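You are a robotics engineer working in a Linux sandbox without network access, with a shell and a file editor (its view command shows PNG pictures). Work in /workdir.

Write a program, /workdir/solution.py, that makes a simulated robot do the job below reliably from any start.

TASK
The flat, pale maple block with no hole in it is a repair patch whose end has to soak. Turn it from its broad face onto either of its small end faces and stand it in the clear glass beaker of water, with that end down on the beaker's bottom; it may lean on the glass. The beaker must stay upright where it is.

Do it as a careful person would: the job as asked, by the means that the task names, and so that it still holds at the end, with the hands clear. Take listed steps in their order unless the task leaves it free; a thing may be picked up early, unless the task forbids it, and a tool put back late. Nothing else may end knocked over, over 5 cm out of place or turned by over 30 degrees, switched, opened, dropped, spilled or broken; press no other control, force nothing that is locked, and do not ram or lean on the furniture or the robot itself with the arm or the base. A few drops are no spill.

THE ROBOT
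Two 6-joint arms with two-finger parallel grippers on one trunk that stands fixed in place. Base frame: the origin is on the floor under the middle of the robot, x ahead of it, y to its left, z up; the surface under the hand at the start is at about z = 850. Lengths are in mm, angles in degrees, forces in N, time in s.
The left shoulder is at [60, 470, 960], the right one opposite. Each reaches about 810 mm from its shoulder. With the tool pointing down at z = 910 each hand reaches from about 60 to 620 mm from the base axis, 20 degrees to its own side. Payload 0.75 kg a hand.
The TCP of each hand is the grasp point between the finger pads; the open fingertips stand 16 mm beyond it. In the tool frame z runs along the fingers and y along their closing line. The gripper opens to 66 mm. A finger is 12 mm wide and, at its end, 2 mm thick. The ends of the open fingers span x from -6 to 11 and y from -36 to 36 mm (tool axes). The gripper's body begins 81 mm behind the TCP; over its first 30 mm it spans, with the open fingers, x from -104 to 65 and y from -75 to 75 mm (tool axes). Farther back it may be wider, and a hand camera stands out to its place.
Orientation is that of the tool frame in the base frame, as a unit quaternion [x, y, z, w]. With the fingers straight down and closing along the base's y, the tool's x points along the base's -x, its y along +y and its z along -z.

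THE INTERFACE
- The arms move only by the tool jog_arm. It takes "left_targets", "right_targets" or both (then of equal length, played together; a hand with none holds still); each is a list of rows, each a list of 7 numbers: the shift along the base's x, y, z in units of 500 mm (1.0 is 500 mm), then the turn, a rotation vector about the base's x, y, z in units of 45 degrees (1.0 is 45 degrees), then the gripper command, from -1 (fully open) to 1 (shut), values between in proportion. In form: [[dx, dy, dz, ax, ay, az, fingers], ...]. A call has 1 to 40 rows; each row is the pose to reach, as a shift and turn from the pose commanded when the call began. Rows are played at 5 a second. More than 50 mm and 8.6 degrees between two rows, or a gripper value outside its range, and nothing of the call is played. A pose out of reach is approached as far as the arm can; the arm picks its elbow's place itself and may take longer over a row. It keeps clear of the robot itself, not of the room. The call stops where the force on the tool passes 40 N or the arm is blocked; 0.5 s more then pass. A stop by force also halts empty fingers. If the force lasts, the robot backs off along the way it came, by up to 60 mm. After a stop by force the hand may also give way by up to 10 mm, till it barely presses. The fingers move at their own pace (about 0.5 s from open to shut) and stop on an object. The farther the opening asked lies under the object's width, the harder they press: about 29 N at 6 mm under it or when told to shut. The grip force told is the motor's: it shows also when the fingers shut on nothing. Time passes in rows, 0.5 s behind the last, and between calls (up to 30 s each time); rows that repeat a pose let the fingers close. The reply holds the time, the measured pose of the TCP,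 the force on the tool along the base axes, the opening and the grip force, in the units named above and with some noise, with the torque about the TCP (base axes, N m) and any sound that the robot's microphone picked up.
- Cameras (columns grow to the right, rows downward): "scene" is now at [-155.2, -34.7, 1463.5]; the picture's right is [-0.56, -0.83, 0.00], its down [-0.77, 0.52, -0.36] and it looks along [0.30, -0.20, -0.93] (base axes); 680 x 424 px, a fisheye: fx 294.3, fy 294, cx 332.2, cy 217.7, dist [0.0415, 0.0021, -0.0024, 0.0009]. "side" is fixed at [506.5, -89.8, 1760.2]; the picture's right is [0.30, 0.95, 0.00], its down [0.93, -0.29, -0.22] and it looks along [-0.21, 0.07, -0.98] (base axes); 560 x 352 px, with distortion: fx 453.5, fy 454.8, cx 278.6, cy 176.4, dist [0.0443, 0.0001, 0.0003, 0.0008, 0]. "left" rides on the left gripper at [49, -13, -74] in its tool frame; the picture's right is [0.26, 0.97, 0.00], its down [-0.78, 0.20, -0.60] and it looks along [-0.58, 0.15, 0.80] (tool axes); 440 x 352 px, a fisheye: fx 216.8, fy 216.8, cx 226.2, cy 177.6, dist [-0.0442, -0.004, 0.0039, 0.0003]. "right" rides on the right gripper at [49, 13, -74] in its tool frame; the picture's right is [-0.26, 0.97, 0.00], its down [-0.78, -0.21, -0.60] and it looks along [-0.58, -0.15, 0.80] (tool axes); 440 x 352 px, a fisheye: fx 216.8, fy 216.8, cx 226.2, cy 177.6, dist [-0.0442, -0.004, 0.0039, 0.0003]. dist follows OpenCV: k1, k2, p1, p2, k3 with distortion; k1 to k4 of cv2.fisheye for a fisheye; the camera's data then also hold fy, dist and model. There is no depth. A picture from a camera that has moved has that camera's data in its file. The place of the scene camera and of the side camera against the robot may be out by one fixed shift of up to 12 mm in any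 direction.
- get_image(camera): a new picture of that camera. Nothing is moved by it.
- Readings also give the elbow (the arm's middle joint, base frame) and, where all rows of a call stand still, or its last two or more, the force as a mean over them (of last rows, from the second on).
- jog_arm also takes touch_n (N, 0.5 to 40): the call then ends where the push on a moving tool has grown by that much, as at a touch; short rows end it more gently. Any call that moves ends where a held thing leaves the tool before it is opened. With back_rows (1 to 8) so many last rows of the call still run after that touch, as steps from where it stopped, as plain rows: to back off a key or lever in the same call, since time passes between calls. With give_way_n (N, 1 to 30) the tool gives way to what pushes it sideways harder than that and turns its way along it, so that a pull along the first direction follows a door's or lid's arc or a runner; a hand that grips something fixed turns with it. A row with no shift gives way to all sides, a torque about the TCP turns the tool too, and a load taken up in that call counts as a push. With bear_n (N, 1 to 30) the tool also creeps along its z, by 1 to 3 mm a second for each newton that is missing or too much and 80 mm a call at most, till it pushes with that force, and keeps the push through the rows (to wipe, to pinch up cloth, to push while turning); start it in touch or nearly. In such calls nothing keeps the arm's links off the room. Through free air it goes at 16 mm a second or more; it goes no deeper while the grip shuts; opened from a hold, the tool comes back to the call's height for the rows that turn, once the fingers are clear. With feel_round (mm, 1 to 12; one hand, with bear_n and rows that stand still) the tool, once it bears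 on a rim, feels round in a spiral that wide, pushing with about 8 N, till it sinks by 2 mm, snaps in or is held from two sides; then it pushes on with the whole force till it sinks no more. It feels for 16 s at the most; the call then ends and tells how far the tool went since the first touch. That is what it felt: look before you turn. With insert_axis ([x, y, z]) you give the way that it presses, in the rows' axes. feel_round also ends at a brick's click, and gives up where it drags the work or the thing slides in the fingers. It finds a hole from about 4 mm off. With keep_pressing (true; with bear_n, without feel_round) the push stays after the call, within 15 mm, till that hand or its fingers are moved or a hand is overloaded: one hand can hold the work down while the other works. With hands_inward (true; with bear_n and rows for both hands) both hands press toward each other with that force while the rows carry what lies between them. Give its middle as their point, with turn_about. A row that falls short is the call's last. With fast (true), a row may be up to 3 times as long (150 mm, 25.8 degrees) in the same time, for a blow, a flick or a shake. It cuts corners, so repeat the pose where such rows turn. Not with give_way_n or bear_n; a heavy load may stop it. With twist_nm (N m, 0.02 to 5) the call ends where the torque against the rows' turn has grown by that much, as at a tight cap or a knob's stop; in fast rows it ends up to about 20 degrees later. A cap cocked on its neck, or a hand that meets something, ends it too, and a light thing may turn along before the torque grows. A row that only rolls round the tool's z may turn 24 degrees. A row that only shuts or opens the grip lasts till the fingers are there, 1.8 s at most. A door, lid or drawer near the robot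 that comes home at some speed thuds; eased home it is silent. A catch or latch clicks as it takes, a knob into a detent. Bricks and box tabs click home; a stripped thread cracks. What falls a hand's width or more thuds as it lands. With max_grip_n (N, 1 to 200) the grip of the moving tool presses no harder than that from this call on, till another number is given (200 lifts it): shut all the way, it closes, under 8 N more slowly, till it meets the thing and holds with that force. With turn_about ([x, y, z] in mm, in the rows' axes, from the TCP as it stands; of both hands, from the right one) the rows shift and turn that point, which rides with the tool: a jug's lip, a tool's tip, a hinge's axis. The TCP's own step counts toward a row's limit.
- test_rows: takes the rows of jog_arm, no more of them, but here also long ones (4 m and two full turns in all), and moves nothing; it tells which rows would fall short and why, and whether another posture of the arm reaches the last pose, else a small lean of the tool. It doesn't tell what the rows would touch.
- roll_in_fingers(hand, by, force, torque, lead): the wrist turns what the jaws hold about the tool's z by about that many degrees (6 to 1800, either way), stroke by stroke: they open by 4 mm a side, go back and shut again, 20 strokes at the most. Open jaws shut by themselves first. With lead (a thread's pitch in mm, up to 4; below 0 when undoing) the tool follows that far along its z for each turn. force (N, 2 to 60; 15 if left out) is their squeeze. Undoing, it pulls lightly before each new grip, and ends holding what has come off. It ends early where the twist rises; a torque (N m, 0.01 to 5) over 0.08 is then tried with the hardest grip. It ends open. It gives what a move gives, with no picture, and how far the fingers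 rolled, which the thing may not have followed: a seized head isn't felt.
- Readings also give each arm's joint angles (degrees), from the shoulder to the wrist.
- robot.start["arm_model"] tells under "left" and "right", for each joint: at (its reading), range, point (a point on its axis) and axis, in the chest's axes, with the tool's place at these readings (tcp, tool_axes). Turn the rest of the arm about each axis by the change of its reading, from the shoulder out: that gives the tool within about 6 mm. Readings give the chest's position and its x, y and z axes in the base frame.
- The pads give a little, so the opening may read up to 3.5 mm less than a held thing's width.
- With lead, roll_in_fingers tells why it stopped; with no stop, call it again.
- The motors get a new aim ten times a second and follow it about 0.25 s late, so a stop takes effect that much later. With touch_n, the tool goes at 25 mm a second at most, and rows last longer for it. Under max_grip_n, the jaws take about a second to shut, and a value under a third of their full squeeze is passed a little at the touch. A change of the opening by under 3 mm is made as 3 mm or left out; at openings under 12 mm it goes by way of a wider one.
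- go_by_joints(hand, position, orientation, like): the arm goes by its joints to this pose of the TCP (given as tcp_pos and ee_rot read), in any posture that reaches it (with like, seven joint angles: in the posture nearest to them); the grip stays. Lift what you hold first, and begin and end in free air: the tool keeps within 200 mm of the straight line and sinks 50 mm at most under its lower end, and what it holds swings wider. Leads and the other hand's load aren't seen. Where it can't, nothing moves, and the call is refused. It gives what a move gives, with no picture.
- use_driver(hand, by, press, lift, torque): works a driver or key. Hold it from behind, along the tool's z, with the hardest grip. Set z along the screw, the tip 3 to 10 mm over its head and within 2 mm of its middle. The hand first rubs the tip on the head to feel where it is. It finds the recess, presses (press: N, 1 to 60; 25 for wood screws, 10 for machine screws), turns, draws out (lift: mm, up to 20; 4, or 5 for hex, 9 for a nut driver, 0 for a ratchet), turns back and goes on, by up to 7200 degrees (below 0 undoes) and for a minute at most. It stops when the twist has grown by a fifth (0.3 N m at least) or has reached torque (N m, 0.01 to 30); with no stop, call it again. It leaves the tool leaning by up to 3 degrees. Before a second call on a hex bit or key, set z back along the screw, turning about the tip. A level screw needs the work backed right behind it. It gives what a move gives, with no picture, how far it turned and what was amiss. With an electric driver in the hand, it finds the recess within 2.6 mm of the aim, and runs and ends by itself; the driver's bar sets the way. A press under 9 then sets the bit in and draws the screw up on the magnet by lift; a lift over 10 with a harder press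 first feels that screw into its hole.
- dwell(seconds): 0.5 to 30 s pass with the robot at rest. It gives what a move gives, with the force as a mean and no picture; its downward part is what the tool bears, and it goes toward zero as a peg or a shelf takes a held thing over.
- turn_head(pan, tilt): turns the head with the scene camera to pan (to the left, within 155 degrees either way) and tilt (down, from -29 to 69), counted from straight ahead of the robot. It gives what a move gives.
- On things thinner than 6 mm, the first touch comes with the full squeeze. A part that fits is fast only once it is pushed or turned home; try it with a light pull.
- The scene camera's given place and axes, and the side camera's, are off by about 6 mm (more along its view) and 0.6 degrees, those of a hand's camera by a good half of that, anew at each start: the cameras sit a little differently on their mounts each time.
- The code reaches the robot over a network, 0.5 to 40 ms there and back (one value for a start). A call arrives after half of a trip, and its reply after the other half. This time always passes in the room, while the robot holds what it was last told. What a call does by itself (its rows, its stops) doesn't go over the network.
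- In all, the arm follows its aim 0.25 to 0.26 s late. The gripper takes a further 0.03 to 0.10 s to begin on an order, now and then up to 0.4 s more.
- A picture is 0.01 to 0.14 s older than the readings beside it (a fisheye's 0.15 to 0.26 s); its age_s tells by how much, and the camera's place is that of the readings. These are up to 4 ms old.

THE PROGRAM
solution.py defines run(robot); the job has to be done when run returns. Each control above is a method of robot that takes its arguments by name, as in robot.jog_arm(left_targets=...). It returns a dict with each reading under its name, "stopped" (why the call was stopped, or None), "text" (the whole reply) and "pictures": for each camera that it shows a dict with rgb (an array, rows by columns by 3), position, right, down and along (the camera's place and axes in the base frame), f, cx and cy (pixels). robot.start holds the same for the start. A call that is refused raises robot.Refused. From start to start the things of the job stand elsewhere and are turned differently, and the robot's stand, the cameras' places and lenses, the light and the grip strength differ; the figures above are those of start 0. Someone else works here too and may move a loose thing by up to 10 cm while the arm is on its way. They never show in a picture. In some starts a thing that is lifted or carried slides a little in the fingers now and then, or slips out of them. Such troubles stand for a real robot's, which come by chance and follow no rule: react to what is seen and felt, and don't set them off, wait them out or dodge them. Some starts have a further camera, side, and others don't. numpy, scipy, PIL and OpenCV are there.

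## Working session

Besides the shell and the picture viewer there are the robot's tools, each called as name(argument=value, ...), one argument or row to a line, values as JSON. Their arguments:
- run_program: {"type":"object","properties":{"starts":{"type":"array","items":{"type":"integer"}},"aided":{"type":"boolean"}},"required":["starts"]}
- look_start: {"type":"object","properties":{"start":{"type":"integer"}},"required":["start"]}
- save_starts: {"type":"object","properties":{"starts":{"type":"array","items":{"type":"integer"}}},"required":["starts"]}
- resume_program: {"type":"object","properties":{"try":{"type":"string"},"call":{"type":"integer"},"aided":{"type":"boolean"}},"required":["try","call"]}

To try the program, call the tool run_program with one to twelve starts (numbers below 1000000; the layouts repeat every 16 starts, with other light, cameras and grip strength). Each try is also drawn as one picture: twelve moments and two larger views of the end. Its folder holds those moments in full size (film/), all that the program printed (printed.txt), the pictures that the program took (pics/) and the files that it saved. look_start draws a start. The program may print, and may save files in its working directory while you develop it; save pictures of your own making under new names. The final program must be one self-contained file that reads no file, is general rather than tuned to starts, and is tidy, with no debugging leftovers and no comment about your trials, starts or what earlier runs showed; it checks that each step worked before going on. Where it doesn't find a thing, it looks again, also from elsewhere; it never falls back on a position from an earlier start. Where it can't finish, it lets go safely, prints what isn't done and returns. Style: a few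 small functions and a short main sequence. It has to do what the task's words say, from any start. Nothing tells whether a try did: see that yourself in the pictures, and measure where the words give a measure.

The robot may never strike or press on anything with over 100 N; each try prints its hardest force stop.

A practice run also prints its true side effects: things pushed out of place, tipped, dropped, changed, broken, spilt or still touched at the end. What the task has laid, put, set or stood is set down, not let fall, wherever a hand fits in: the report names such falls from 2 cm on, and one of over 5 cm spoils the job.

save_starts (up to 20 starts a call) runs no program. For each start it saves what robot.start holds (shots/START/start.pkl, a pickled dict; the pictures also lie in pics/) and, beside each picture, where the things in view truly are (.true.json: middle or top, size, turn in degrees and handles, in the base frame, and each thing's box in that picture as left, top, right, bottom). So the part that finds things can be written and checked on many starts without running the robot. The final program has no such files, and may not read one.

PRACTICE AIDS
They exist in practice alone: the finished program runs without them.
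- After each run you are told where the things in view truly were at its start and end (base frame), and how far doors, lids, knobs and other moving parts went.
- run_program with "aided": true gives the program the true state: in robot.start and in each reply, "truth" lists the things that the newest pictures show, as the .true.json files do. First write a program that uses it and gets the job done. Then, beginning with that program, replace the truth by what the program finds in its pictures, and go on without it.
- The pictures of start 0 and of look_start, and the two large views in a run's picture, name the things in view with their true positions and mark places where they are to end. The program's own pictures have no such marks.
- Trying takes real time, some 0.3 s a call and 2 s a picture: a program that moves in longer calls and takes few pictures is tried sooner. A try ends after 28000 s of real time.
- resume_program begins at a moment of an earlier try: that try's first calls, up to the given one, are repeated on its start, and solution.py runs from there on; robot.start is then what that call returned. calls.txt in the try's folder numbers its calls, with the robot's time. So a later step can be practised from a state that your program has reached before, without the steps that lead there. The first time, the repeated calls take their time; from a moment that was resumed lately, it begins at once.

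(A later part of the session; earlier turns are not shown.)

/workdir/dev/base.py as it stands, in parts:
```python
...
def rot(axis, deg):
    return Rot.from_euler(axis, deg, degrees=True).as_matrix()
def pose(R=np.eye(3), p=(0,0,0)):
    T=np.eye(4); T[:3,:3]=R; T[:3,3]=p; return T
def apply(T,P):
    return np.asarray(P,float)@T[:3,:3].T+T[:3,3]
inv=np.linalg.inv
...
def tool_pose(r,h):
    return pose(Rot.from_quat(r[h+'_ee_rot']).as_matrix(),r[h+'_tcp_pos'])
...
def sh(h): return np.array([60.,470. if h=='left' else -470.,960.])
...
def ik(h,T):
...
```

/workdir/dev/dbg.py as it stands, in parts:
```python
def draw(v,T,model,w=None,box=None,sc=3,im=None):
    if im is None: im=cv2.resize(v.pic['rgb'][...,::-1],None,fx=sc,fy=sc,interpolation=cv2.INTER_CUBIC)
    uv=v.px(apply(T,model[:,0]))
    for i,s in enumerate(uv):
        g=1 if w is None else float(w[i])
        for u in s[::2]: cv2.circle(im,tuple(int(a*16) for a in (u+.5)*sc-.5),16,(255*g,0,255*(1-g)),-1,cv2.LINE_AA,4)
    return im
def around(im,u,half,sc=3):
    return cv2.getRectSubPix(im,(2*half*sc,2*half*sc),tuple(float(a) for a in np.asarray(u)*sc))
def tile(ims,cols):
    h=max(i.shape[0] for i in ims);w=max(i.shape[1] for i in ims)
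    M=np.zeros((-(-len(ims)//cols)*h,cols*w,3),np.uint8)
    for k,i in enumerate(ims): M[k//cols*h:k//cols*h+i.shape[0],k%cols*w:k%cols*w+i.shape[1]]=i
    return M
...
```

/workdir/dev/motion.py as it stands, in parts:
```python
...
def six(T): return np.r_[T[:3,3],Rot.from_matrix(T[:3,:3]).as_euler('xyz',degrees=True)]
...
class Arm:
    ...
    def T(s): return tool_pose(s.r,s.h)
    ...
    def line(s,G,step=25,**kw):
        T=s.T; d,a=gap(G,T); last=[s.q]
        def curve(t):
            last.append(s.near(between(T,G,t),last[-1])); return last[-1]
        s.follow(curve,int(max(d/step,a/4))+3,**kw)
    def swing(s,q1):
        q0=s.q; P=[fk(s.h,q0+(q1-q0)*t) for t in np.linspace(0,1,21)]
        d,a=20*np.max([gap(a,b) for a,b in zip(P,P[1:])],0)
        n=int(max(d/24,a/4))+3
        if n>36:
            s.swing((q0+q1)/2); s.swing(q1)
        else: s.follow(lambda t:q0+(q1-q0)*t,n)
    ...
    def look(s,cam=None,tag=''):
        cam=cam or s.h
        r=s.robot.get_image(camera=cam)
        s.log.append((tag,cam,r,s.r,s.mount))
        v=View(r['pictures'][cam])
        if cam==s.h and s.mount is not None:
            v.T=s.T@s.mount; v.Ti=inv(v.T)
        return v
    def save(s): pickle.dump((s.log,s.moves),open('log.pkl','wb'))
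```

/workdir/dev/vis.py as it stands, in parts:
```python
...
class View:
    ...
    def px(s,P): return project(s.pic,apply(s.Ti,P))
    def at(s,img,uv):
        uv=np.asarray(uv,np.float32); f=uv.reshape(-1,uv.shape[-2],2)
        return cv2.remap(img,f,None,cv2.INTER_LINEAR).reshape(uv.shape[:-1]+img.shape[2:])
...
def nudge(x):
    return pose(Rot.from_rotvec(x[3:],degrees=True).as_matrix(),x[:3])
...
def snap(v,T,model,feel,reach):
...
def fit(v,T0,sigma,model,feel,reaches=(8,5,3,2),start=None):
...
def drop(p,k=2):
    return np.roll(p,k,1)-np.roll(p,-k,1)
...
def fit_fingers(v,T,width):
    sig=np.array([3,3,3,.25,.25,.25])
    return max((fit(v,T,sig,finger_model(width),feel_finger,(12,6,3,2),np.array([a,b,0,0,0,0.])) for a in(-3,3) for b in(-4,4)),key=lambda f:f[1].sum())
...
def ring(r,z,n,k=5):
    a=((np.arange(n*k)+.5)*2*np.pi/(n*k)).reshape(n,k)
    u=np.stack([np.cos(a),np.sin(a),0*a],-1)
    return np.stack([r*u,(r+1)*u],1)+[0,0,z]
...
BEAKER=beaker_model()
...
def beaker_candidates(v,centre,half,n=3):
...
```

```bash
cd /workdir/dev && cat > e6.py <<'E'
def azimuth(d): return np.degrees(np.arctan2(d[1],d[0]))
def run(robot):
    R=Arm(robot,'right');L=Arm(robot,'left')
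    try: go(robot,R,L)
    finally: R.save()
def go(robot,R,L):
    L.line(pose(L.T[:3,:3],[280,430,1150]))
    v=R.look(tag='s'); T,w,x=fit_fingers(v,R.T,R.width); R.mount=inv(T)@v.T; print('fingers',x,w.mean())
    k=np.array([t for t in robot.start['truth'] if 'beaker' in t['name']][0]['centre'])
    rad=azimuth(k-sh('right'))
    Rg=rot('z',rad-25)@rot('y',112)@rot('z',180)
    R.swing(ik('right',pose(Rg,[k[0],k[1],1070]))[0])
    for d in([0,0,1065],[45,0,1065],[45,0,1000],[0,0,1000],[45,40,1000],[45,-40,1000],[-30,0,1000]):
        R.line(pose(Rg,[k[0],k[1],0]+rot('z',rad-25)@d)); R.look(tag=str(d))
E
cat base.py vis.py motion.py e6.py > ../solution.py
```

```text
(no output)
```

run_program(
  starts=[1,7,10],
  aided=true,
)

```text
start 1: the program ran to its end; ended at 36 s after 18 calls; force stops 0; side effects: none; picture: runs/007_start1/film.png
truly, at the start (base frame, mm): maple repair patch middle [395.0, -110.0, 856.0], turned 84.0 degrees; lab beaker middle [376.0, 80.0, 897.0], turned 74.0 degrees
truly, at the end (base frame, mm): maple repair patch middle [395.0, -110.0, 856.0], turned 84.0 degrees; lab beaker middle [376.0, 80.0, 897.0], turned 74.0 degrees
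fingers [ 3.   4.6  0.2 -0.   0.1  0.1] 0.6507451595942995

start 7: the program ran to its end; ended at 36 s after 18 calls; force stops 0; side effects: none; picture: runs/007_start7/film.png
truly, at the start (base frame, mm): maple repair patch middle [511.0, -171.0, 856.0], turned -135.0 degrees; lab beaker middle [328.0, 22.0, 897.0], turned 136.0 degrees
truly, at the end (base frame, mm): maple repair patch middle [511.0, -171.0, 856.0], turned -135.0 degrees; lab beaker middle [328.0, 22.0, 897.0], turned 136.0 degrees
fingers [-0.9 -3.   1.4  0.   0.   0. ] 0.5793688675301332

start 10: the program ran to its end; ended at 36 s after 18 calls; force stops 0; side effects: none; picture: runs/007_start10/film.png
truly, at the start (base frame, mm): maple repair patch middle [380.0, -109.0, 856.0], turned -100.0 degrees; lab beaker middle [420.0, 15.0, 897.0], turned -143.0 degrees
truly, at the end (base frame, mm): maple repair patch middle [380.0, -109.0, 856.0], turned -100.0 degrees; lab beaker middle [420.0, 15.0, 897.0], turned -143.0 degrees
fingers [ 0.   0.2 -0.8  0.2 -0.  -0.3] 0.7005780985118408
```

```bash
cd /workdir/dev && sed -i 's/^RIM_R.*/RIM_R,RIM_Z,WATER_R,WATER_Z=34.2,94.,31.,29.5/' vis.py && cat > t7.py <<'E'
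for f in('base','vis','motion','dbg'):exec(open(f+'.py').read())
def load(path):
    out=[]
    for tag,cam,r,rr,mo in pickle.load(open(path+'/log.pkl','rb'))[0]:
        v=View(r['pictures'][cam]);v.tool=None
        if cam in('left','right'):
            v.tool=tool_pose(rr,cam);v.width=rr[cam+'_width']
            if mo is not None: v.T=v.tool@mo;v.Ti=inv(v.T)
        v.tag,v.cam,v.truth=tag,cam,r.get('truth');out.append(v)
    return out
if __name__=='__main__':
  ims=[]
  for s in(1,7,10):
    V=load(f'../runs/007_start{s}')[1:]
    k=[t for t in V[0].truth if 'beaker' in t['name']][0]['centre']
    K=None
    for i,v in enumerate(V):
        if K is None:
            c=beaker_candidates(v,k,80);K=pose(p=c[0][1]);print(c[0])
        K,w,x=fit(v,K,np.array([10,10,12,3,3,.1]),BEAKER,feel_beaker,(8,5,3,2))
        print(v.tag,six(K@pose(p=[0,0,94])),w[:24].mean().round(2),w[24:].mean().round(2))
        if i in(0,2,3,4): ims.append(around(draw(v,K,BEAKER,w),v.px(K[:3,3]+[0,0,80]),72))
  cv2.imwrite('../v/a.png',tile(ims,4))
E
python3 t7.py
```

```text
(1.0, array([374.,  74., 850.]), np.float32(1.0), np.float32(1.0))
[0, 0, 1065] [378.9  73.1 943.    3.5   3.6   0.1] 0.67 0.32
[45, 0, 1065] [378.3  75.8 941.8   2.9   6.3   0.3] 0.92 0.25
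[45, 0, 1000] [384.1  71.9 946.1   3.7   5.5   0.2] 0.87 0.24
[0, 0, 1000] [384.   69.2 944.7   3.2   2.7   0.1] 0.55 0.26
[45, 40, 1000] [381.4  71.2 941.3   2.6   2.9   0.1] 0.53 0.28
[45, -40, 1000] [384.2  73.  947.    3.    2.6   0. ] 0.86 0.24
[-30, 0, 1000] [384.7  68.1 941.6   3.2   3.5   0.1] 0.55 0.3
(1.0, array([344.,  24., 850.]), np.float32(1.0), np.float32(1.0))
[0, 0, 1065] [338.8  23.9 948.    0.3  -4.   -0. ] 0.88 0.38
[45, 0, 1065] [338.   22.1 944.3  -0.3  -4.2  -0. ] 0.93 0.34
[45, 0, 1000] [333.3  26.7 947.3  -0.3  -4.5  -0. ] 0.79 0.3
[0, 0, 1000] [333.3  27.7 951.2   1.   -4.3  -0. ] 0.87 0.26
[45, 40, 1000] [334.2  26.1 949.7  -0.2  -2.8   0. ] 0.67 0.3
[45, -40, 1000] [333.6  25.6 945.9   0.2  -3.7   0. ] 0.79 0.24
[-30, 0, 1000] [332.8  27.5 952.9   0.1  -4.3   0. ] 0.86 0.22
(1.0, array([422.,  13., 850.]), np.float32(1.0), np.float32(1.0))
[0, 0, 1065] [420.9  14.  943.3   0.8  -0.8  -0. ] 0.75 0.31
[45, 0, 1065] [420.5  13.5 941.1   1.9  -0.4   0. ] 0.93 0.25
[45, 0, 1000] [420.3  14.3 944.9  -2.7  -2.2   0. ] 0.79 0.24
[0, 0, 1000] [419.9  13.9 945.2  -0.1  -0.4  -0. ] 0.69 0.3
[45, 40, 1000] [420.3  14.4 946.7   1.6  -0.6  -0. ] 0.58 0.28
[45, -40, 1000] [420.1  14.6 945.2  -0.4  -0.6  -0. ] 0.81 0.26
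[-30, 0, 1000] [420.3  14.6 944.3   1.4  -3.3  -0.1] 0.9 0.14
```

View /workdir/v/a.png

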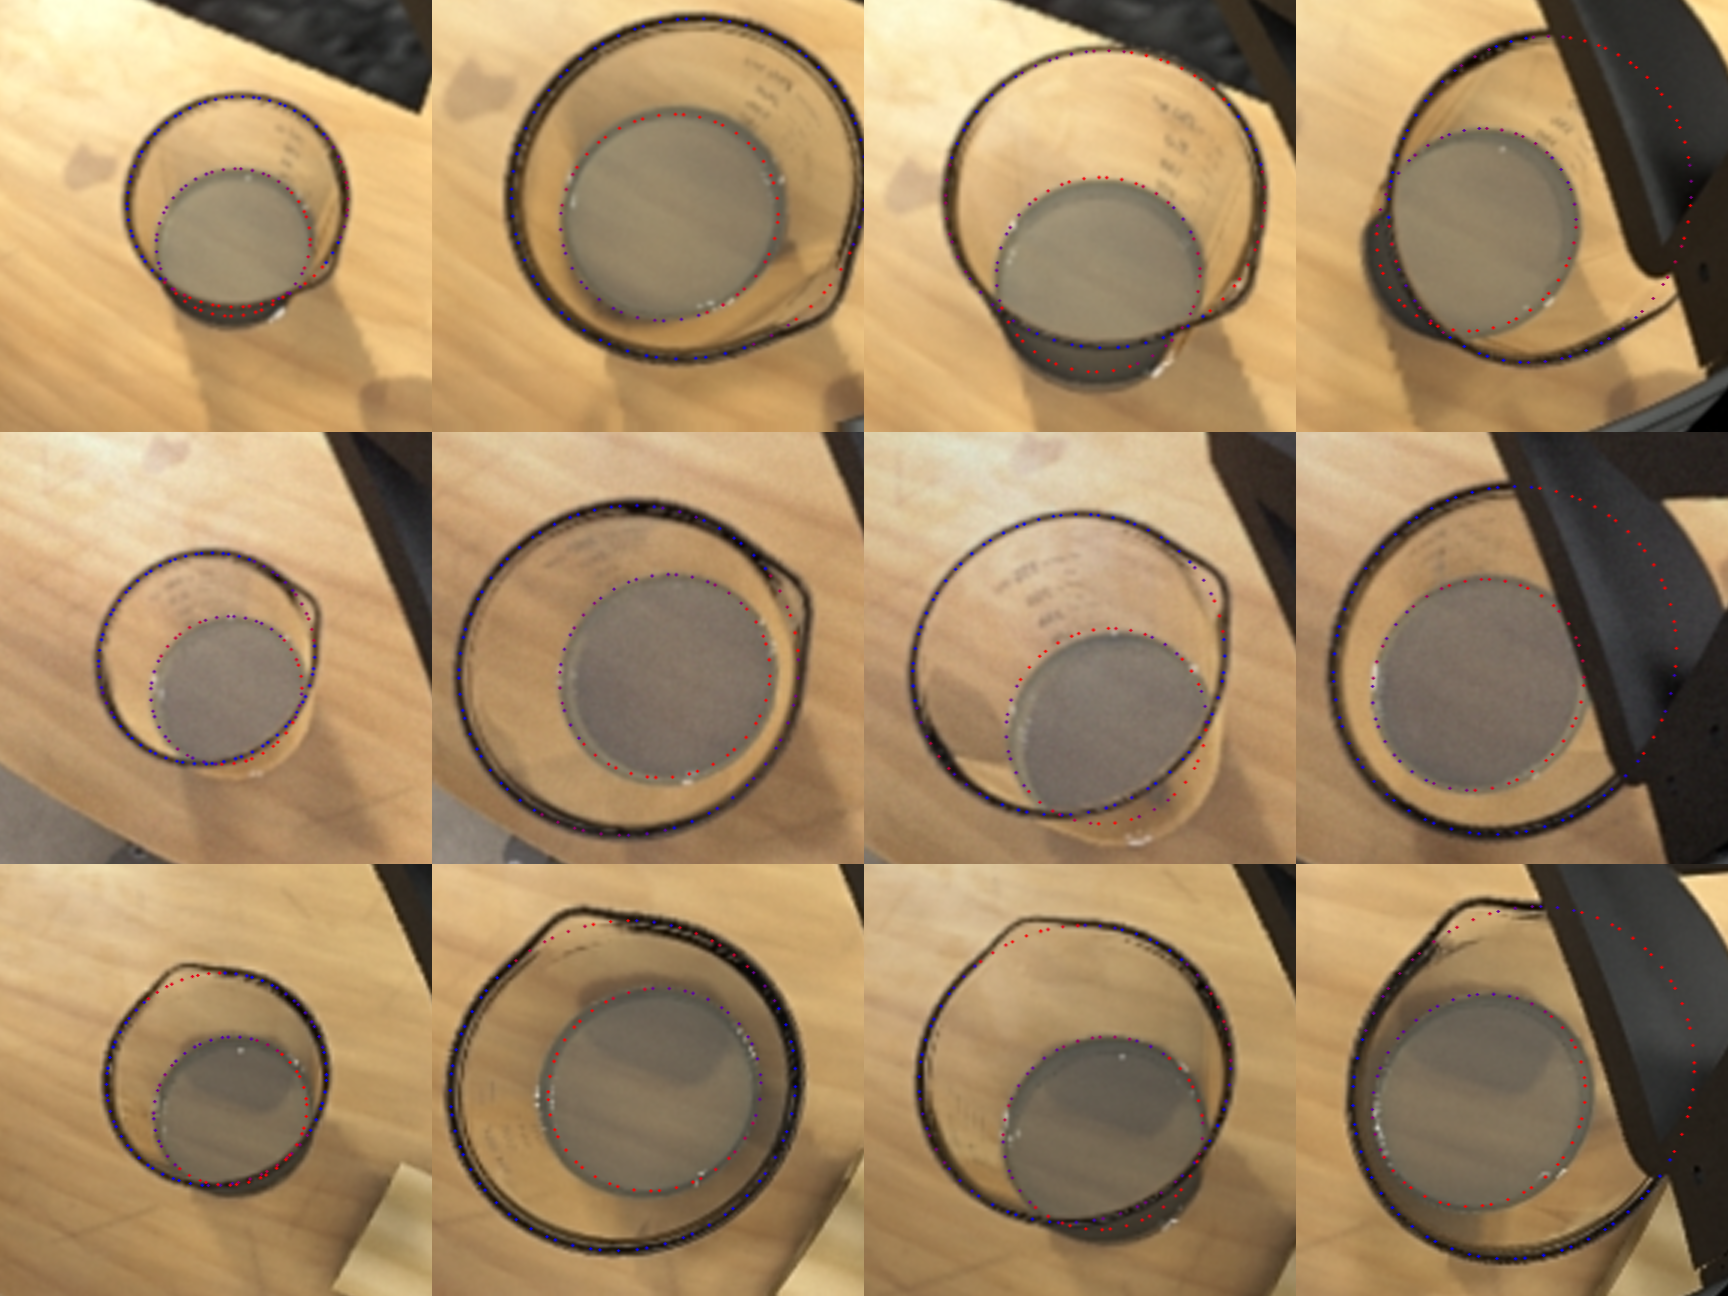

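```bash
cd /workdir/dev && cat > t8.py <<'E'
exec(open('t7.py').read().split("if __name__")[0])
np.set_printoptions(precision=2)
N=48
def model(p):
    r2,z2,amp,wid,dz=p
    m=ring(35.5,94,N,3); a=np.degrees(np.arctan2(m[:,0,:,1],m[:,0,:,0])); b=np.exp(-np.abs(a/wid)**1.5)
    m[...,:2]*=(1+amp*b/35.5)[:,None,:,None]; m[...,2]+=dz*b[:,None]
    return np.concatenate([m,ring(r2,z2,24,3)])
def feel(v,at):
    g=v.at(v.pic['rgb'][...,1].astype(np.float32),at[:N]).mean(1)
    rgb=v.at(v.pic['rgb'].astype(np.float32),at[N:]).mean(1)
    return np.r_[np.tanh(-drop(g)/50),np.tanh(-drop(rgb[...,0]-rgb[...,2])/25)]
p=np.array([32,29.5,4,15,0.]);data=[]
for s in(1,7,10):
    V=load(f'../runs/007_start{s}')[1:]
    t=[t for t in V[0].truth if 'beaker' in t['name']][0];K=None
    for i,v in enumerate(V):
        if K is None: c=beaker_candidates(v,t['centre'],80);K=pose(p=c[0][1])
        K,w,x=fit(v,K,np.array([10,10,12,3,3,.1]),BEAKER,feel_beaker,(8,5,3,2))
        K2,w,x=fit(v,K@pose(rot('z',t['yaw']+180)),np.array([10,10,12,3,3,6]),model(p),feel,(4,3,2))
        data.append([s,v,K2])
for it in range(3):
    obs=[snap(v,K,model(p),feel,2.5) for s,v,K in data]
    def res(z):
        r=[];m=model(z[:5])[:,0];tilt={}
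        for i,((s,v,K),(uv,n,w)) in enumerate(zip(data,obs)):
            T=K@nudge(z[5+6*i:][:6])
            e=np.sum((v.px(apply(T,m))-uv)*n,-1).mean(1)
            r.append(w*np.sign(e)*.4*np.sqrt(np.log1p((e/.4)**2))/.2); tilt.setdefault(s,[]).append(T[:2,2]*57.3)
        return np.r_[np.concatenate(r),np.concatenate([(np.array(t)-np.mean(t,0)).ravel()/.5 for t in tilt.values()])]
    o=least_squares(res,np.r_[p,np.zeros(6*len(data))],max_nfev=8,x_scale='jac')
    p=o.x[:5]
    for i,d in enumerate(data): d[2]=d[2]@nudge(o.x[5+6*i:][:6])
    print(p,np.sqrt(np.mean(o.fun**2))*.2)
R=[]
for s,v,K in data:
    print(s,v.tag,apply(K,[0,0,94]),K[:2,2]*57.3)
    uv,n,w=snap(v,K,model(p),feel,2.5); R.append(np.where(w>.5,np.sum((uv-v.px(apply(K,model(p)[:,0])))*n,-1).mean(1),np.nan))
print(np.nanmedian(R,0))
E
python3 t8.py
```

```text
[34.26 19.06  3.75 12.39  0.9 ] 0.16087593931843172
[34.9  16.09  3.77 12.23  0.94] 0.1730465120235895
[34.94 15.97  3.77 12.22  0.95] 0.1764567314078043
1 [0, 0, 1065] [379.34  73.82 942.1 ] [ 2.97 -2.8 ]
1 [45, 0, 1065] [378.26  75.76 943.48] [ 3.41 -2.59]
1 [45, 0, 1000] [383.61  72.28 944.94] [ 2.88 -2.91]
1 [0, 0, 1000] [385.13  70.03 942.75] [ 1.93 -2.91]
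1 [45, 40, 1000] [381.96  70.85 941.27] [ 2.67 -0.86]
1 [45, -40, 1000] [384.55  72.69 946.74] [ 3.35 -3.31]
1 [-30, 0, 1000] [385.74  68.67 941.24] [ 1.36 -3.26]
7 [0, 0, 1065] [338.84  24.15 948.23] [-4.05  0.1 ]
7 [45, 0, 1065] [338.06  22.47 944.6 ] [-3.34  0.3 ]
7 [45, 0, 1000] [333.72  26.69 946.63] [-3.44  0.13]
7 [0, 0, 1000] [333.64  28.39 949.99] [-4.52 -0.83]
7 [45, 40, 1000] [333.75  26.11 950.29] [-4.42  1.47]
7 [45, -40, 1000] [333.32  26.52 944.12] [-2.91 -0.43]
7 [-30, 0, 1000] [333.66  28.79 950.94] [-5.03 -1.01]
10 [0, 0, 1065] [420.99  14.27 944.1 ] [-1.08  0.03]
10 [45, 0, 1065] [420.48  13.69 943.15] [-0.46  0.35]
10 [45, 0, 1000] [420.66  13.57 944.25] [-0.59  0.26]
10 [0, 0, 1000] [420.26  14.3  943.78] [-1.38 -0.57]
10 [45, 40, 1000] [420.3   14.46 944.86] [-1.17  1.17]
10 [45, -40, 1000] [419.82  14.94 943.35] [ 0.14 -0.72]
10 [-30, 0, 1000] [420.7   14.8  944.07] [-2.08 -0.93]
[-0.06  0.14 -0.11 -0.13 -0.01  0.03  0.03  0.04 -0.01 -0.03 -0.   -0.01 -0.01 -0.03 -0.05  0.01  0.05  0.05  0.05  0.06  0.1   0.08  0.02  0.   -0.06 -0.03 -0.02 -0.13
 -0.02 -0.02 -0.01 -0.03 -0.09 -0.05 -0.06 -0.05  0.11 -0.02  0.01  0.04  0.09  0.1   0.15  0.11 -0.05 -0.05  0.14 -0.03 -0.07  0.03 -0.01  0.03  0.06 -0.01 -0.13 -0.07
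 -0.05 -0.02 -0.    0.02  0.05 -0.05  0.06  0.08  0.17  0.06  0.11 -0.03 -0.05 -0.1  -0.02 -0.12]
```

```bash
cd /workdir/dev && python3 - <<'E'
s=open('t8.py').read()
s=s.replace("    obs=[snap(v,K,model(p),feel,2.5) for s,v,K in data]\n","""    obs=[snap(v,K,model(p),feel,3) for s,v,K in data]
    for (s,v,K),(uv,n,w) in zip(data,obs):
        c=apply(inv(K),v.T[:3,3]);P=model(p)[N:,0,1];t=(94-P[:,2:])/(c[2]-P[:,2:]);w[N:]*=np.linalg.norm((P+t*(c-P))[:,:2],axis=1)<30
""").replace("/.5 for t in","/.25 for t in")
open('t8.py','w').write(s)
E
python3 t8.py | head -24
```

```text
[34.16 20.08  3.72 12.34  0.92] 0.14974623506916138
[34.21 19.94  3.73 12.29  1.  ] 0.1505815131625928
[34.21 19.93  3.73 12.27  1.01] 0.15088377475358083
1 [0, 0, 1065] [379.4   73.88 942.01] [ 3.1  -2.57]
1 [45, 0, 1065] [378.25  75.76 943.5 ] [ 3.38 -2.5 ]
1 [45, 0, 1000] [383.65  72.28 944.99] [ 3.11 -2.92]
1 [0, 0, 1000] [385.16  70.02 942.97] [ 2.55 -2.65]
1 [45, 40, 1000] [381.96  70.81 941.36] [ 3.05 -1.33]
1 [45, -40, 1000] [384.54  72.73 946.88] [ 3.24 -2.9 ]
1 [-30, 0, 1000] [385.55  68.57 941.57] [ 2.16 -2.85]
7 [0, 0, 1065] [338.8   24.14 948.47] [-3.88  0.47]
7 [45, 0, 1065] [338.03  22.51 944.67] [-3.54  0.8 ]
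7 [45, 0, 1000] [333.68  26.73 946.76] [-3.56  0.53]
7 [0, 0, 1000] [333.59  28.36 950.38] [-4.12 -0.2 ]
7 [45, 40, 1000] [333.85  26.05 950.08] [-4.14  1.27]
7 [45, -40, 1000] [333.29  26.42 944.54] [-3.35  0.17]
7 [-30, 0, 1000] [333.47  28.58 951.54] [-4.36 -0.34]
10 [0, 0, 1065] [421.04  14.32 943.96] [-1.05  0.07]
10 [45, 0, 1065] [420.47  13.69 943.21] [-0.49  0.37]
10 [45, 0, 1000] [420.66  13.6  944.28] [-0.6   0.44]
10 [0, 0, 1000] [420.27  14.33 943.99] [-1.   -0.13]
10 [45, 40, 1000] [420.32  14.43 944.91] [-0.96  0.86]
10 [45, -40, 1000] [419.79  14.96 943.57] [-0.18 -0.19]
10 [-30, 0, 1000] [420.6   14.73 944.44] [-1.43 -0.43]
```

```bash
cd /workdir/dev && ls -la && cat base.py && cat vis.py
```

```text
total 100
drwxr-xr-x 2 agent agent 4096 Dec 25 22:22 .
drwxr-xr-x 8 agent agent 4096 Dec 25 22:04 ..
-rw-r--r-- 1 agent agent 2444 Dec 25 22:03 base.py
-rw-r--r-- 1 agent agent  720 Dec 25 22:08 chroma.py
-rw-r--r-- 1 agent agent  858 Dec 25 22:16 dbg.py
-rw-r--r-- 1 agent agent 1019 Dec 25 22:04 e1.py
-rw-r--r-- 1 agent agent 1155 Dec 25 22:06 e2.py
-rw-r--r-- 1 agent agent  570 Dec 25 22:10 e3.py
-rw-r--r-- 1 agent agent  806 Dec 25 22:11 e4.py
-rw-r--r-- 1 agent agent 2567 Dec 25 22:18 e5.py
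-rw-r--r-- 1 agent agent  731 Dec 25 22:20 e6.py
-rw-r--r-- 1 agent agent 1102 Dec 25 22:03 feas.py
-rw-r--r-- 1 agent agent 2941 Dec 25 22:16 fing.pkl
-rw-r--r-- 1 agent agent 3521 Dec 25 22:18 motion.py
-rw-r--r-- 1 agent agent  630 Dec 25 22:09 t1.py
-rw-r--r-- 1 agent agent  443 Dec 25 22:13 t2.py
-rw-r--r-- 1 agent agent 2519 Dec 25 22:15 t3.py
-rw-r--r-- 1 agent agent 2821 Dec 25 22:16 t3b.py
-rw-r--r-- 1 agent agent  714 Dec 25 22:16 t4.py
-rw-r--r-- 1 agent agent  960 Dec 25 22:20 t5.py
-rw-r--r-- 1 agent agent  926 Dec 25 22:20 t6.py
-rw-r--r-- 1 agent agent 1042 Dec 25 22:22 t7.py
-rw-r--r-- 1 agent agent 2176 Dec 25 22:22 t8.py
-rw-r--r-- 1 agent agent 7004 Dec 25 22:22 vis.py
import numpy as np, cv2
from scipy.spatial.transform import Rotation as Rot
from scipy.optimize import least_squares

def rot(axis, deg):
    return Rot.from_euler(axis, deg, degrees=True).as_matrix()
def pose(R=np.eye(3), p=(0,0,0)):
    T=np.eye(4); T[:3,:3]=R; T[:3,3]=p; return T
def apply(T,P):
    return np.asarray(P,float)@T[:3,:3].T+T[:3,3]
inv=np.linalg.inv
def cam_pose(pic):
    R=Rot.from_matrix(np.column_stack([pic['right'],pic['down'],pic['along']])).as_matrix()
    return pose(R,pic['position'])
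def project(pic,P):
    P=np.asarray(P,float)
    r=np.hypot(P[...,0],P[...,1])+1e-9
    k=pic.get('dist',np.zeros(5))
    if pic.get('model')=='fisheye':
        t=np.arctan2(r,P[...,2]); t2=t*t
        s=t*(1+t2*(k[0]+t2*(k[1]+t2*(k[2]+t2*k[3]))))/r
    else:
        z=np.maximum(P[...,2],1e-3); t2=(r/z)**2
        s=(1+t2*(k[0]+t2*(k[1]+t2*k[4])))/z
    return np.stack([pic['cx']+pic['f']*s*P[...,0],pic['cy']+pic.get('fy',pic['f'])*s*P[...,1]],-1)
def rays(pic,uv):
    uv=np.asarray(uv,float)
    x=(uv[...,0]-pic['cx'])/pic['f']; y=(uv[...,1]-pic['cy'])/pic['fy']
    d=np.hypot(x,y)+1e-9; t=d.copy(); k=pic['dist']
    for _ in range(8):
        t2=t*t; t=d/(1+t2*(k[0]+t2*(k[1]+t2*(k[2]+t2*k[3]))))
    return np.stack([np.sin(t)*x/d,np.sin(t)*y/d,np.cos(t)],-1)
def tool_pose(r,h):
    return pose(Rot.from_quat(r[h+'_ee_rot']).as_matrix(),r[h+'_tcp_pos'])
UP,FORE,HAND,OFF=305.9,300.,200.,11.31
LIM=np.array([[-175,175],[-104,70],[2,178],[-175,175],[-105,126],[-175,175]],float)
def sh(h): return np.array([60.,470. if h=='left' else -470.,960.])
def fk(h,q):
    s=-1 if h=='left' else 1
    A=rot('z',s*q[0]); F=A@rot('y',q[1]+q[2]); R=F@rot('ZYZ',[s*q[3],q[4],s*q[5]])
    return pose(R,sh(h)+UP*(A@rot('y',q[1]+OFF))[:,2]+FORE*F[:,2]+HAND*R[:,2])
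def ik(h,T):
    s=-1 if h=='left' else 1
    w=T[:3,3]-HAND*T[:3,2]-sh(h); d=np.linalg.norm(w)
    if d>=UP+FORE: return []
    az=np.degrees(np.arctan2(w[1],w[0])); el=np.degrees(np.arccos(w[2]/d))
    a=np.degrees(np.arccos((UP**2+d*d-FORE**2)/(2*UP*d))); b=np.degrees(np.arccos((FORE**2+d*d-UP**2)/(2*FORE*d)))
    q2=el-a-OFF; q4=el+b-q2
    e=Rot.from_matrix((rot('z',az)@rot('y',el+b)).T@T[:3,:3]).as_euler('ZYZ',degrees=True)
    out=[]
    for f in (e,np.array([e[0]+180,-e[1],e[2]+180])):
        f=(f+180)%360-180
        out.append(np.array([s*az,q2,q4,s*f[0],f[1],s*f[2]]))
    return out
def margin(q): return np.min(np.minimum(q-LIM[:,0],LIM[:,1]-q))
TABLE=850.
BLOCK=np.array([110.,60.,12.])
RIM_R,RIM_Z,WATER_R,WATER_Z=34.2,94.,31.,29.5
class View:
    def __init__(s,pic):
        s.pic=pic; s.T=cam_pose(pic); s.Ti=inv(s.T)
        rgb=cv2.GaussianBlur(pic['rgb'].astype(np.float32),(0,0),0.7)
        s.log=np.log(rgb+8)
        R,G,B=np.moveaxis(s.log,-1,0)
        warm=(R-B>0.3)&(rgb[...,0]>70)
        s.level=np.median(R[warm]) if warm.any() else 5.
        s.wood=cv2.erode(((R-B>0.12)&(R>s.level-0.75)).astype(np.float32),np.ones((3,3)))
        s.pale=G-R+0.2*G
    def px(s,P): return project(s.pic,apply(s.Ti,P))
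    def at(s,img,uv):
        uv=np.asarray(uv,np.float32); f=uv.reshape(-1,uv.shape[-2],2)
        return cv2.remap(img,f,None,cv2.INTER_LINEAR).reshape(uv.shape[:-1]+img.shape[2:])
CELL=2.
def grid(centre,half,z,deg=0):
    a=np.arange(-half,half+1,CELL); X,Y=np.meshgrid(a,a)
    return np.stack([X,Y,0*X],-1)@rot('z',deg).T+[centre[0],centre[1],z]
def shifted(a,dx,dy):
    return np.roll(a,(-int(round(dy/CELL)),-int(round(dx/CELL))),(0,1))
def block_candidates(v,centre,half,n=3):
    best=[]
    P0=grid(centre,half+60,TABLE+BLOCK[2]); uv=v.px(P0)
    f0=v.at(v.pale,uv); w0=v.at(v.wood,uv); N=len(P0); c=(N-1)/2
    L,W=BLOCK[:2]/2
    for deg in range(0,180,5):
        M=cv2.getRotationMatrix2D((c,c),deg,1)
        f=cv2.warpAffine(f0,M,(N,N)); w=cv2.warpAffine(w0,M,(N,N))
        sides=[]
        for k,(ax,d,ln) in enumerate(((0,L,25),(1,W,49))):
            for sg in(1,-1):
                o=np.array([3.,0] if ax==0 else [0,3.])*sg
                e=shifted(f,*(-o))-shifted(f,*o); ok=shifted(w,*(-o))*shifted(w,*o)
                e=np.clip(e/0.06,-1,1)*ok+0.15*(1-ok)
                e=cv2.dilate(cv2.blur(e,(1,ln) if ax==0 else (ln,1)),np.ones((1,3) if ax==0 else (3,1)))
                sides.append(shifted(e,*(o/3*d)))
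        sides=np.array(sides)
        inner=cv2.blur(w,(51,27))
        sc=(sides.mean(0)+0.5*sides.min(0))/1.5-np.clip(0.8-inner,0,1)*2
        sc[:30]=sc[-30:]=-1; sc[:,:30]=sc[:,-30:]=-1
        for _ in range(n):
            j,i=np.unravel_index(sc.argmax(),sc.shape)
            p=rot('z',deg)@[(i-c)*CELL,(j-c)*CELL,0]+[centre[0],centre[1],TABLE+BLOCK[2]/2]
            best.append((float(sc[j,i]),p,deg)); cv2.circle(sc,(int(i),int(j)),20,-1,-1)
    best.sort(key=lambda b:-b[0]); out=[]
    for b in best:
        if all(np.linalg.norm(b[1]-o[1])>45 for o in out): out.append(b)
    return out[:n]

def nudge(x):
    return pose(Rot.from_rotvec(x[3:],degrees=True).as_matrix(),x[:3])
def strokes(a,b,n,out,k=6):
    """The line from a to b as n strokes of k points, with the way that is outward."""
    P=np.linspace(a,b,n*k).reshape(n,k,3)
    return np.stack([P,P+np.asarray(out,float)],1)
def snap(v,T,model,feel,reach):
    uv,out=np.moveaxis(v.px(apply(T,model)),1,0)
    t=np.gradient(uv,axis=1); n=t[...,::-1]*[1,-1]/(np.linalg.norm(t,axis=-1,keepdims=True)+1e-9)
    n*=np.sign(np.sum(n*(out-uv),-1,keepdims=True).sum(1,keepdims=True))
    o=np.arange(-reach-5,reach+5.01,.5)
    at=uv[:,:,None]+n[:,:,None]*o[:,None]
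    resp=feel(v,at)[:,9:-9]; o=o[9:-9]
    peak=(resp[:,1:-1]>=resp[:,:-2])&(resp[:,1:-1]>resp[:,2:])
    i=1+np.argmax(np.where(peak,resp[:,1:-1],0)*np.exp(-.5*(o[1:-1]/reach)**2),1); s=np.arange(len(i))
    a,b,c=resp[s,i-1],resp[s,i],resp[s,i+1]
    d=o[i]+np.clip(.25*(a-c)/(a-2*b+c-1e-9),-.25,.25)
    return uv+n*d[:,None,None],n,np.where(peak[s,i-1],np.clip(b,0,1),0)
def fit(v,T0,sigma,model,feel,reaches=(8,5,3,2),start=None):
    x=np.zeros(6) if start is None else start
    for reach in reaches:
        uv,n,w=snap(v,T0@nudge(x),model,feel,reach)
        off=lambda x:np.sum((v.px(apply(T0@nudge(x),model[:,0]))-uv)*n,-1).mean(1)
        c=max(reach/4,.5)
        def res(x):
            r=off(x); return np.r_[w*np.sign(r)*c*np.sqrt(np.log1p((r/c)**2))/.3,x/sigma]
        x=least_squares(res,x,x_scale=sigma,max_nfev=12,diff_step=None).x
    return T0@nudge(x),w*np.exp(-off(x)**2),x
def drop(p,k=2):
    return np.roll(p,k,1)-np.roll(p,-k,1)
def feel_finger(v,at):
    p=v.at(v.pic['rgb'][...,0].astype(np.float32),at).mean(1)
    return -drop(p)/200
def finger_model(width):
    out=[]
    for s in(1,-1):
        A,B=np.array([[8.1,s*(width/2+.5),17.3],[-1.9,s*(width/2+.5),17.3]])
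        back,outer,A2=np.array([-.35,.09*s,-1]),np.array([.21,.42*s,-1]),A+[0,1.6*s,0]
        out+=[strokes(.8*A+.2*B,.2*A+.8*B,2,[0,0,1]),strokes(B+2*back,B+26*back,4,[-1,0,0]),strokes(A2+2*outer,A2+20*outer,4,[1,0,0])]
    return np.concatenate(out)
def fit_fingers(v,T,width):
    sig=np.array([3,3,3,.25,.25,.25])
    return max((fit(v,T,sig,finger_model(width),feel_finger,(12,6,3,2),np.array([a,b,0,0,0,0.])) for a in(-3,3) for b in(-4,4)),key=lambda f:f[1].sum())
def face_model():
    L,W,H=BLOCK/2
    return np.concatenate([strokes([s*L,3-W,H],[s*L,W-3,H],4,[s,0,0],8) for s in(-1,1)]+[strokes([3-L,s*W,H],[L-3,s*W,H],6,[0,s,0],8) for s in(-1,1)])
FACE=face_model()
def feel_lying(v,at):
    p=v.at(v.pale,at).mean(1)
    seen=v.at(v.wood,at).mean(1)
    e=drop(p)-.25*drop(p,6)
    return np.tanh(e/.03)*np.roll(seen,4,1)*(.5+.5*np.roll(seen,-4,1))+e
def ring(r,z,n,k=5):
    a=((np.arange(n*k)+.5)*2*np.pi/(n*k)).reshape(n,k)
    u=np.stack([np.cos(a),np.sin(a),0*a],-1)
    return np.stack([r*u,(r+1)*u],1)+[0,0,z]
def beaker_model(): return np.concatenate([ring(RIM_R,RIM_Z,24),ring(WATER_R,WATER_Z,16)])
BEAKER=beaker_model()
def rim_line(p,k):
    a,b=np.roll(p,k,-1)-p,np.roll(p,-k,-1)-p
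    return np.maximum(np.minimum(a,b),.5*np.minimum(-a,-b))
def feel_beaker(v,at):
    g=v.at(v.log[...,1],at[:24]).mean(1)
    line=(np.roll(g,5,1)+np.roll(g,-5,1))/2-g
    line=np.where(rim_line(g,5)>0,np.minimum(np.abs(line),2*rim_line(g,5)),0)
    water=-drop(v.at(v.log[...,0]-v.log[...,2],at[24:]).mean(1))
    return np.r_[np.tanh(line/.15)+.2*line,.7*np.tanh(water/.08)]
def beaker_candidates(v,centre,half,n=3):
    P=grid(centre,half+40,TABLE)
    warm=v.at(v.log[...,0]-v.log[...,2],v.px(P+[0,0,WATER_Z])); wood=v.at(v.wood,v.px(P+[0,0,WATER_Z]))
    g=v.at(v.log[...,1],v.px(P+[0,0,RIM_Z]))
    water=[];rim=[]
    for a in np.radians(np.arange(0,360,15)):
        u=np.array([np.cos(a),np.sin(a)])
        at=lambda img,r:shifted(img,*(r*u))
        water.append(np.clip((at(warm,WATER_R+5)-at(warm,WATER_R-5))/.15,-1,1))
        lo,mid,hi=at(g,RIM_R-5),at(g,RIM_R),at(g,RIM_R+5)
        line=np.maximum(np.minimum(lo-mid,hi-mid),.5*np.minimum(mid-lo,mid-hi))
        rim.append(np.clip(line/.1,0,1))
    grow=lambda a:cv2.dilate(a.astype(np.float32),np.ones((3,3)))
    W=np.mean(water,0); Rm=grow(np.mean([grow(r) for r in rim],0))
    lit=cv2.blur((v.at(v.log[...,1],v.px(P+[0,0,WATER_Z]))>v.level-1.35).astype(np.float32),(21,21))
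    sc=np.sqrt(np.clip(W,0,1)*Rm*np.clip(W,0,1))*lit; out=[]
    sc[:20]=sc[-20:]=0; sc[:,:20]=sc[:,-20:]=0
    for _ in range(n):
        j,i=np.unravel_index(sc.argmax(),sc.shape)
        out.append((float(sc[j,i]),P[j,i],W[j,i],Rm[j,i])); cv2.circle(sc,(int(i),int(j)),20,-1,-1)
    return out
```

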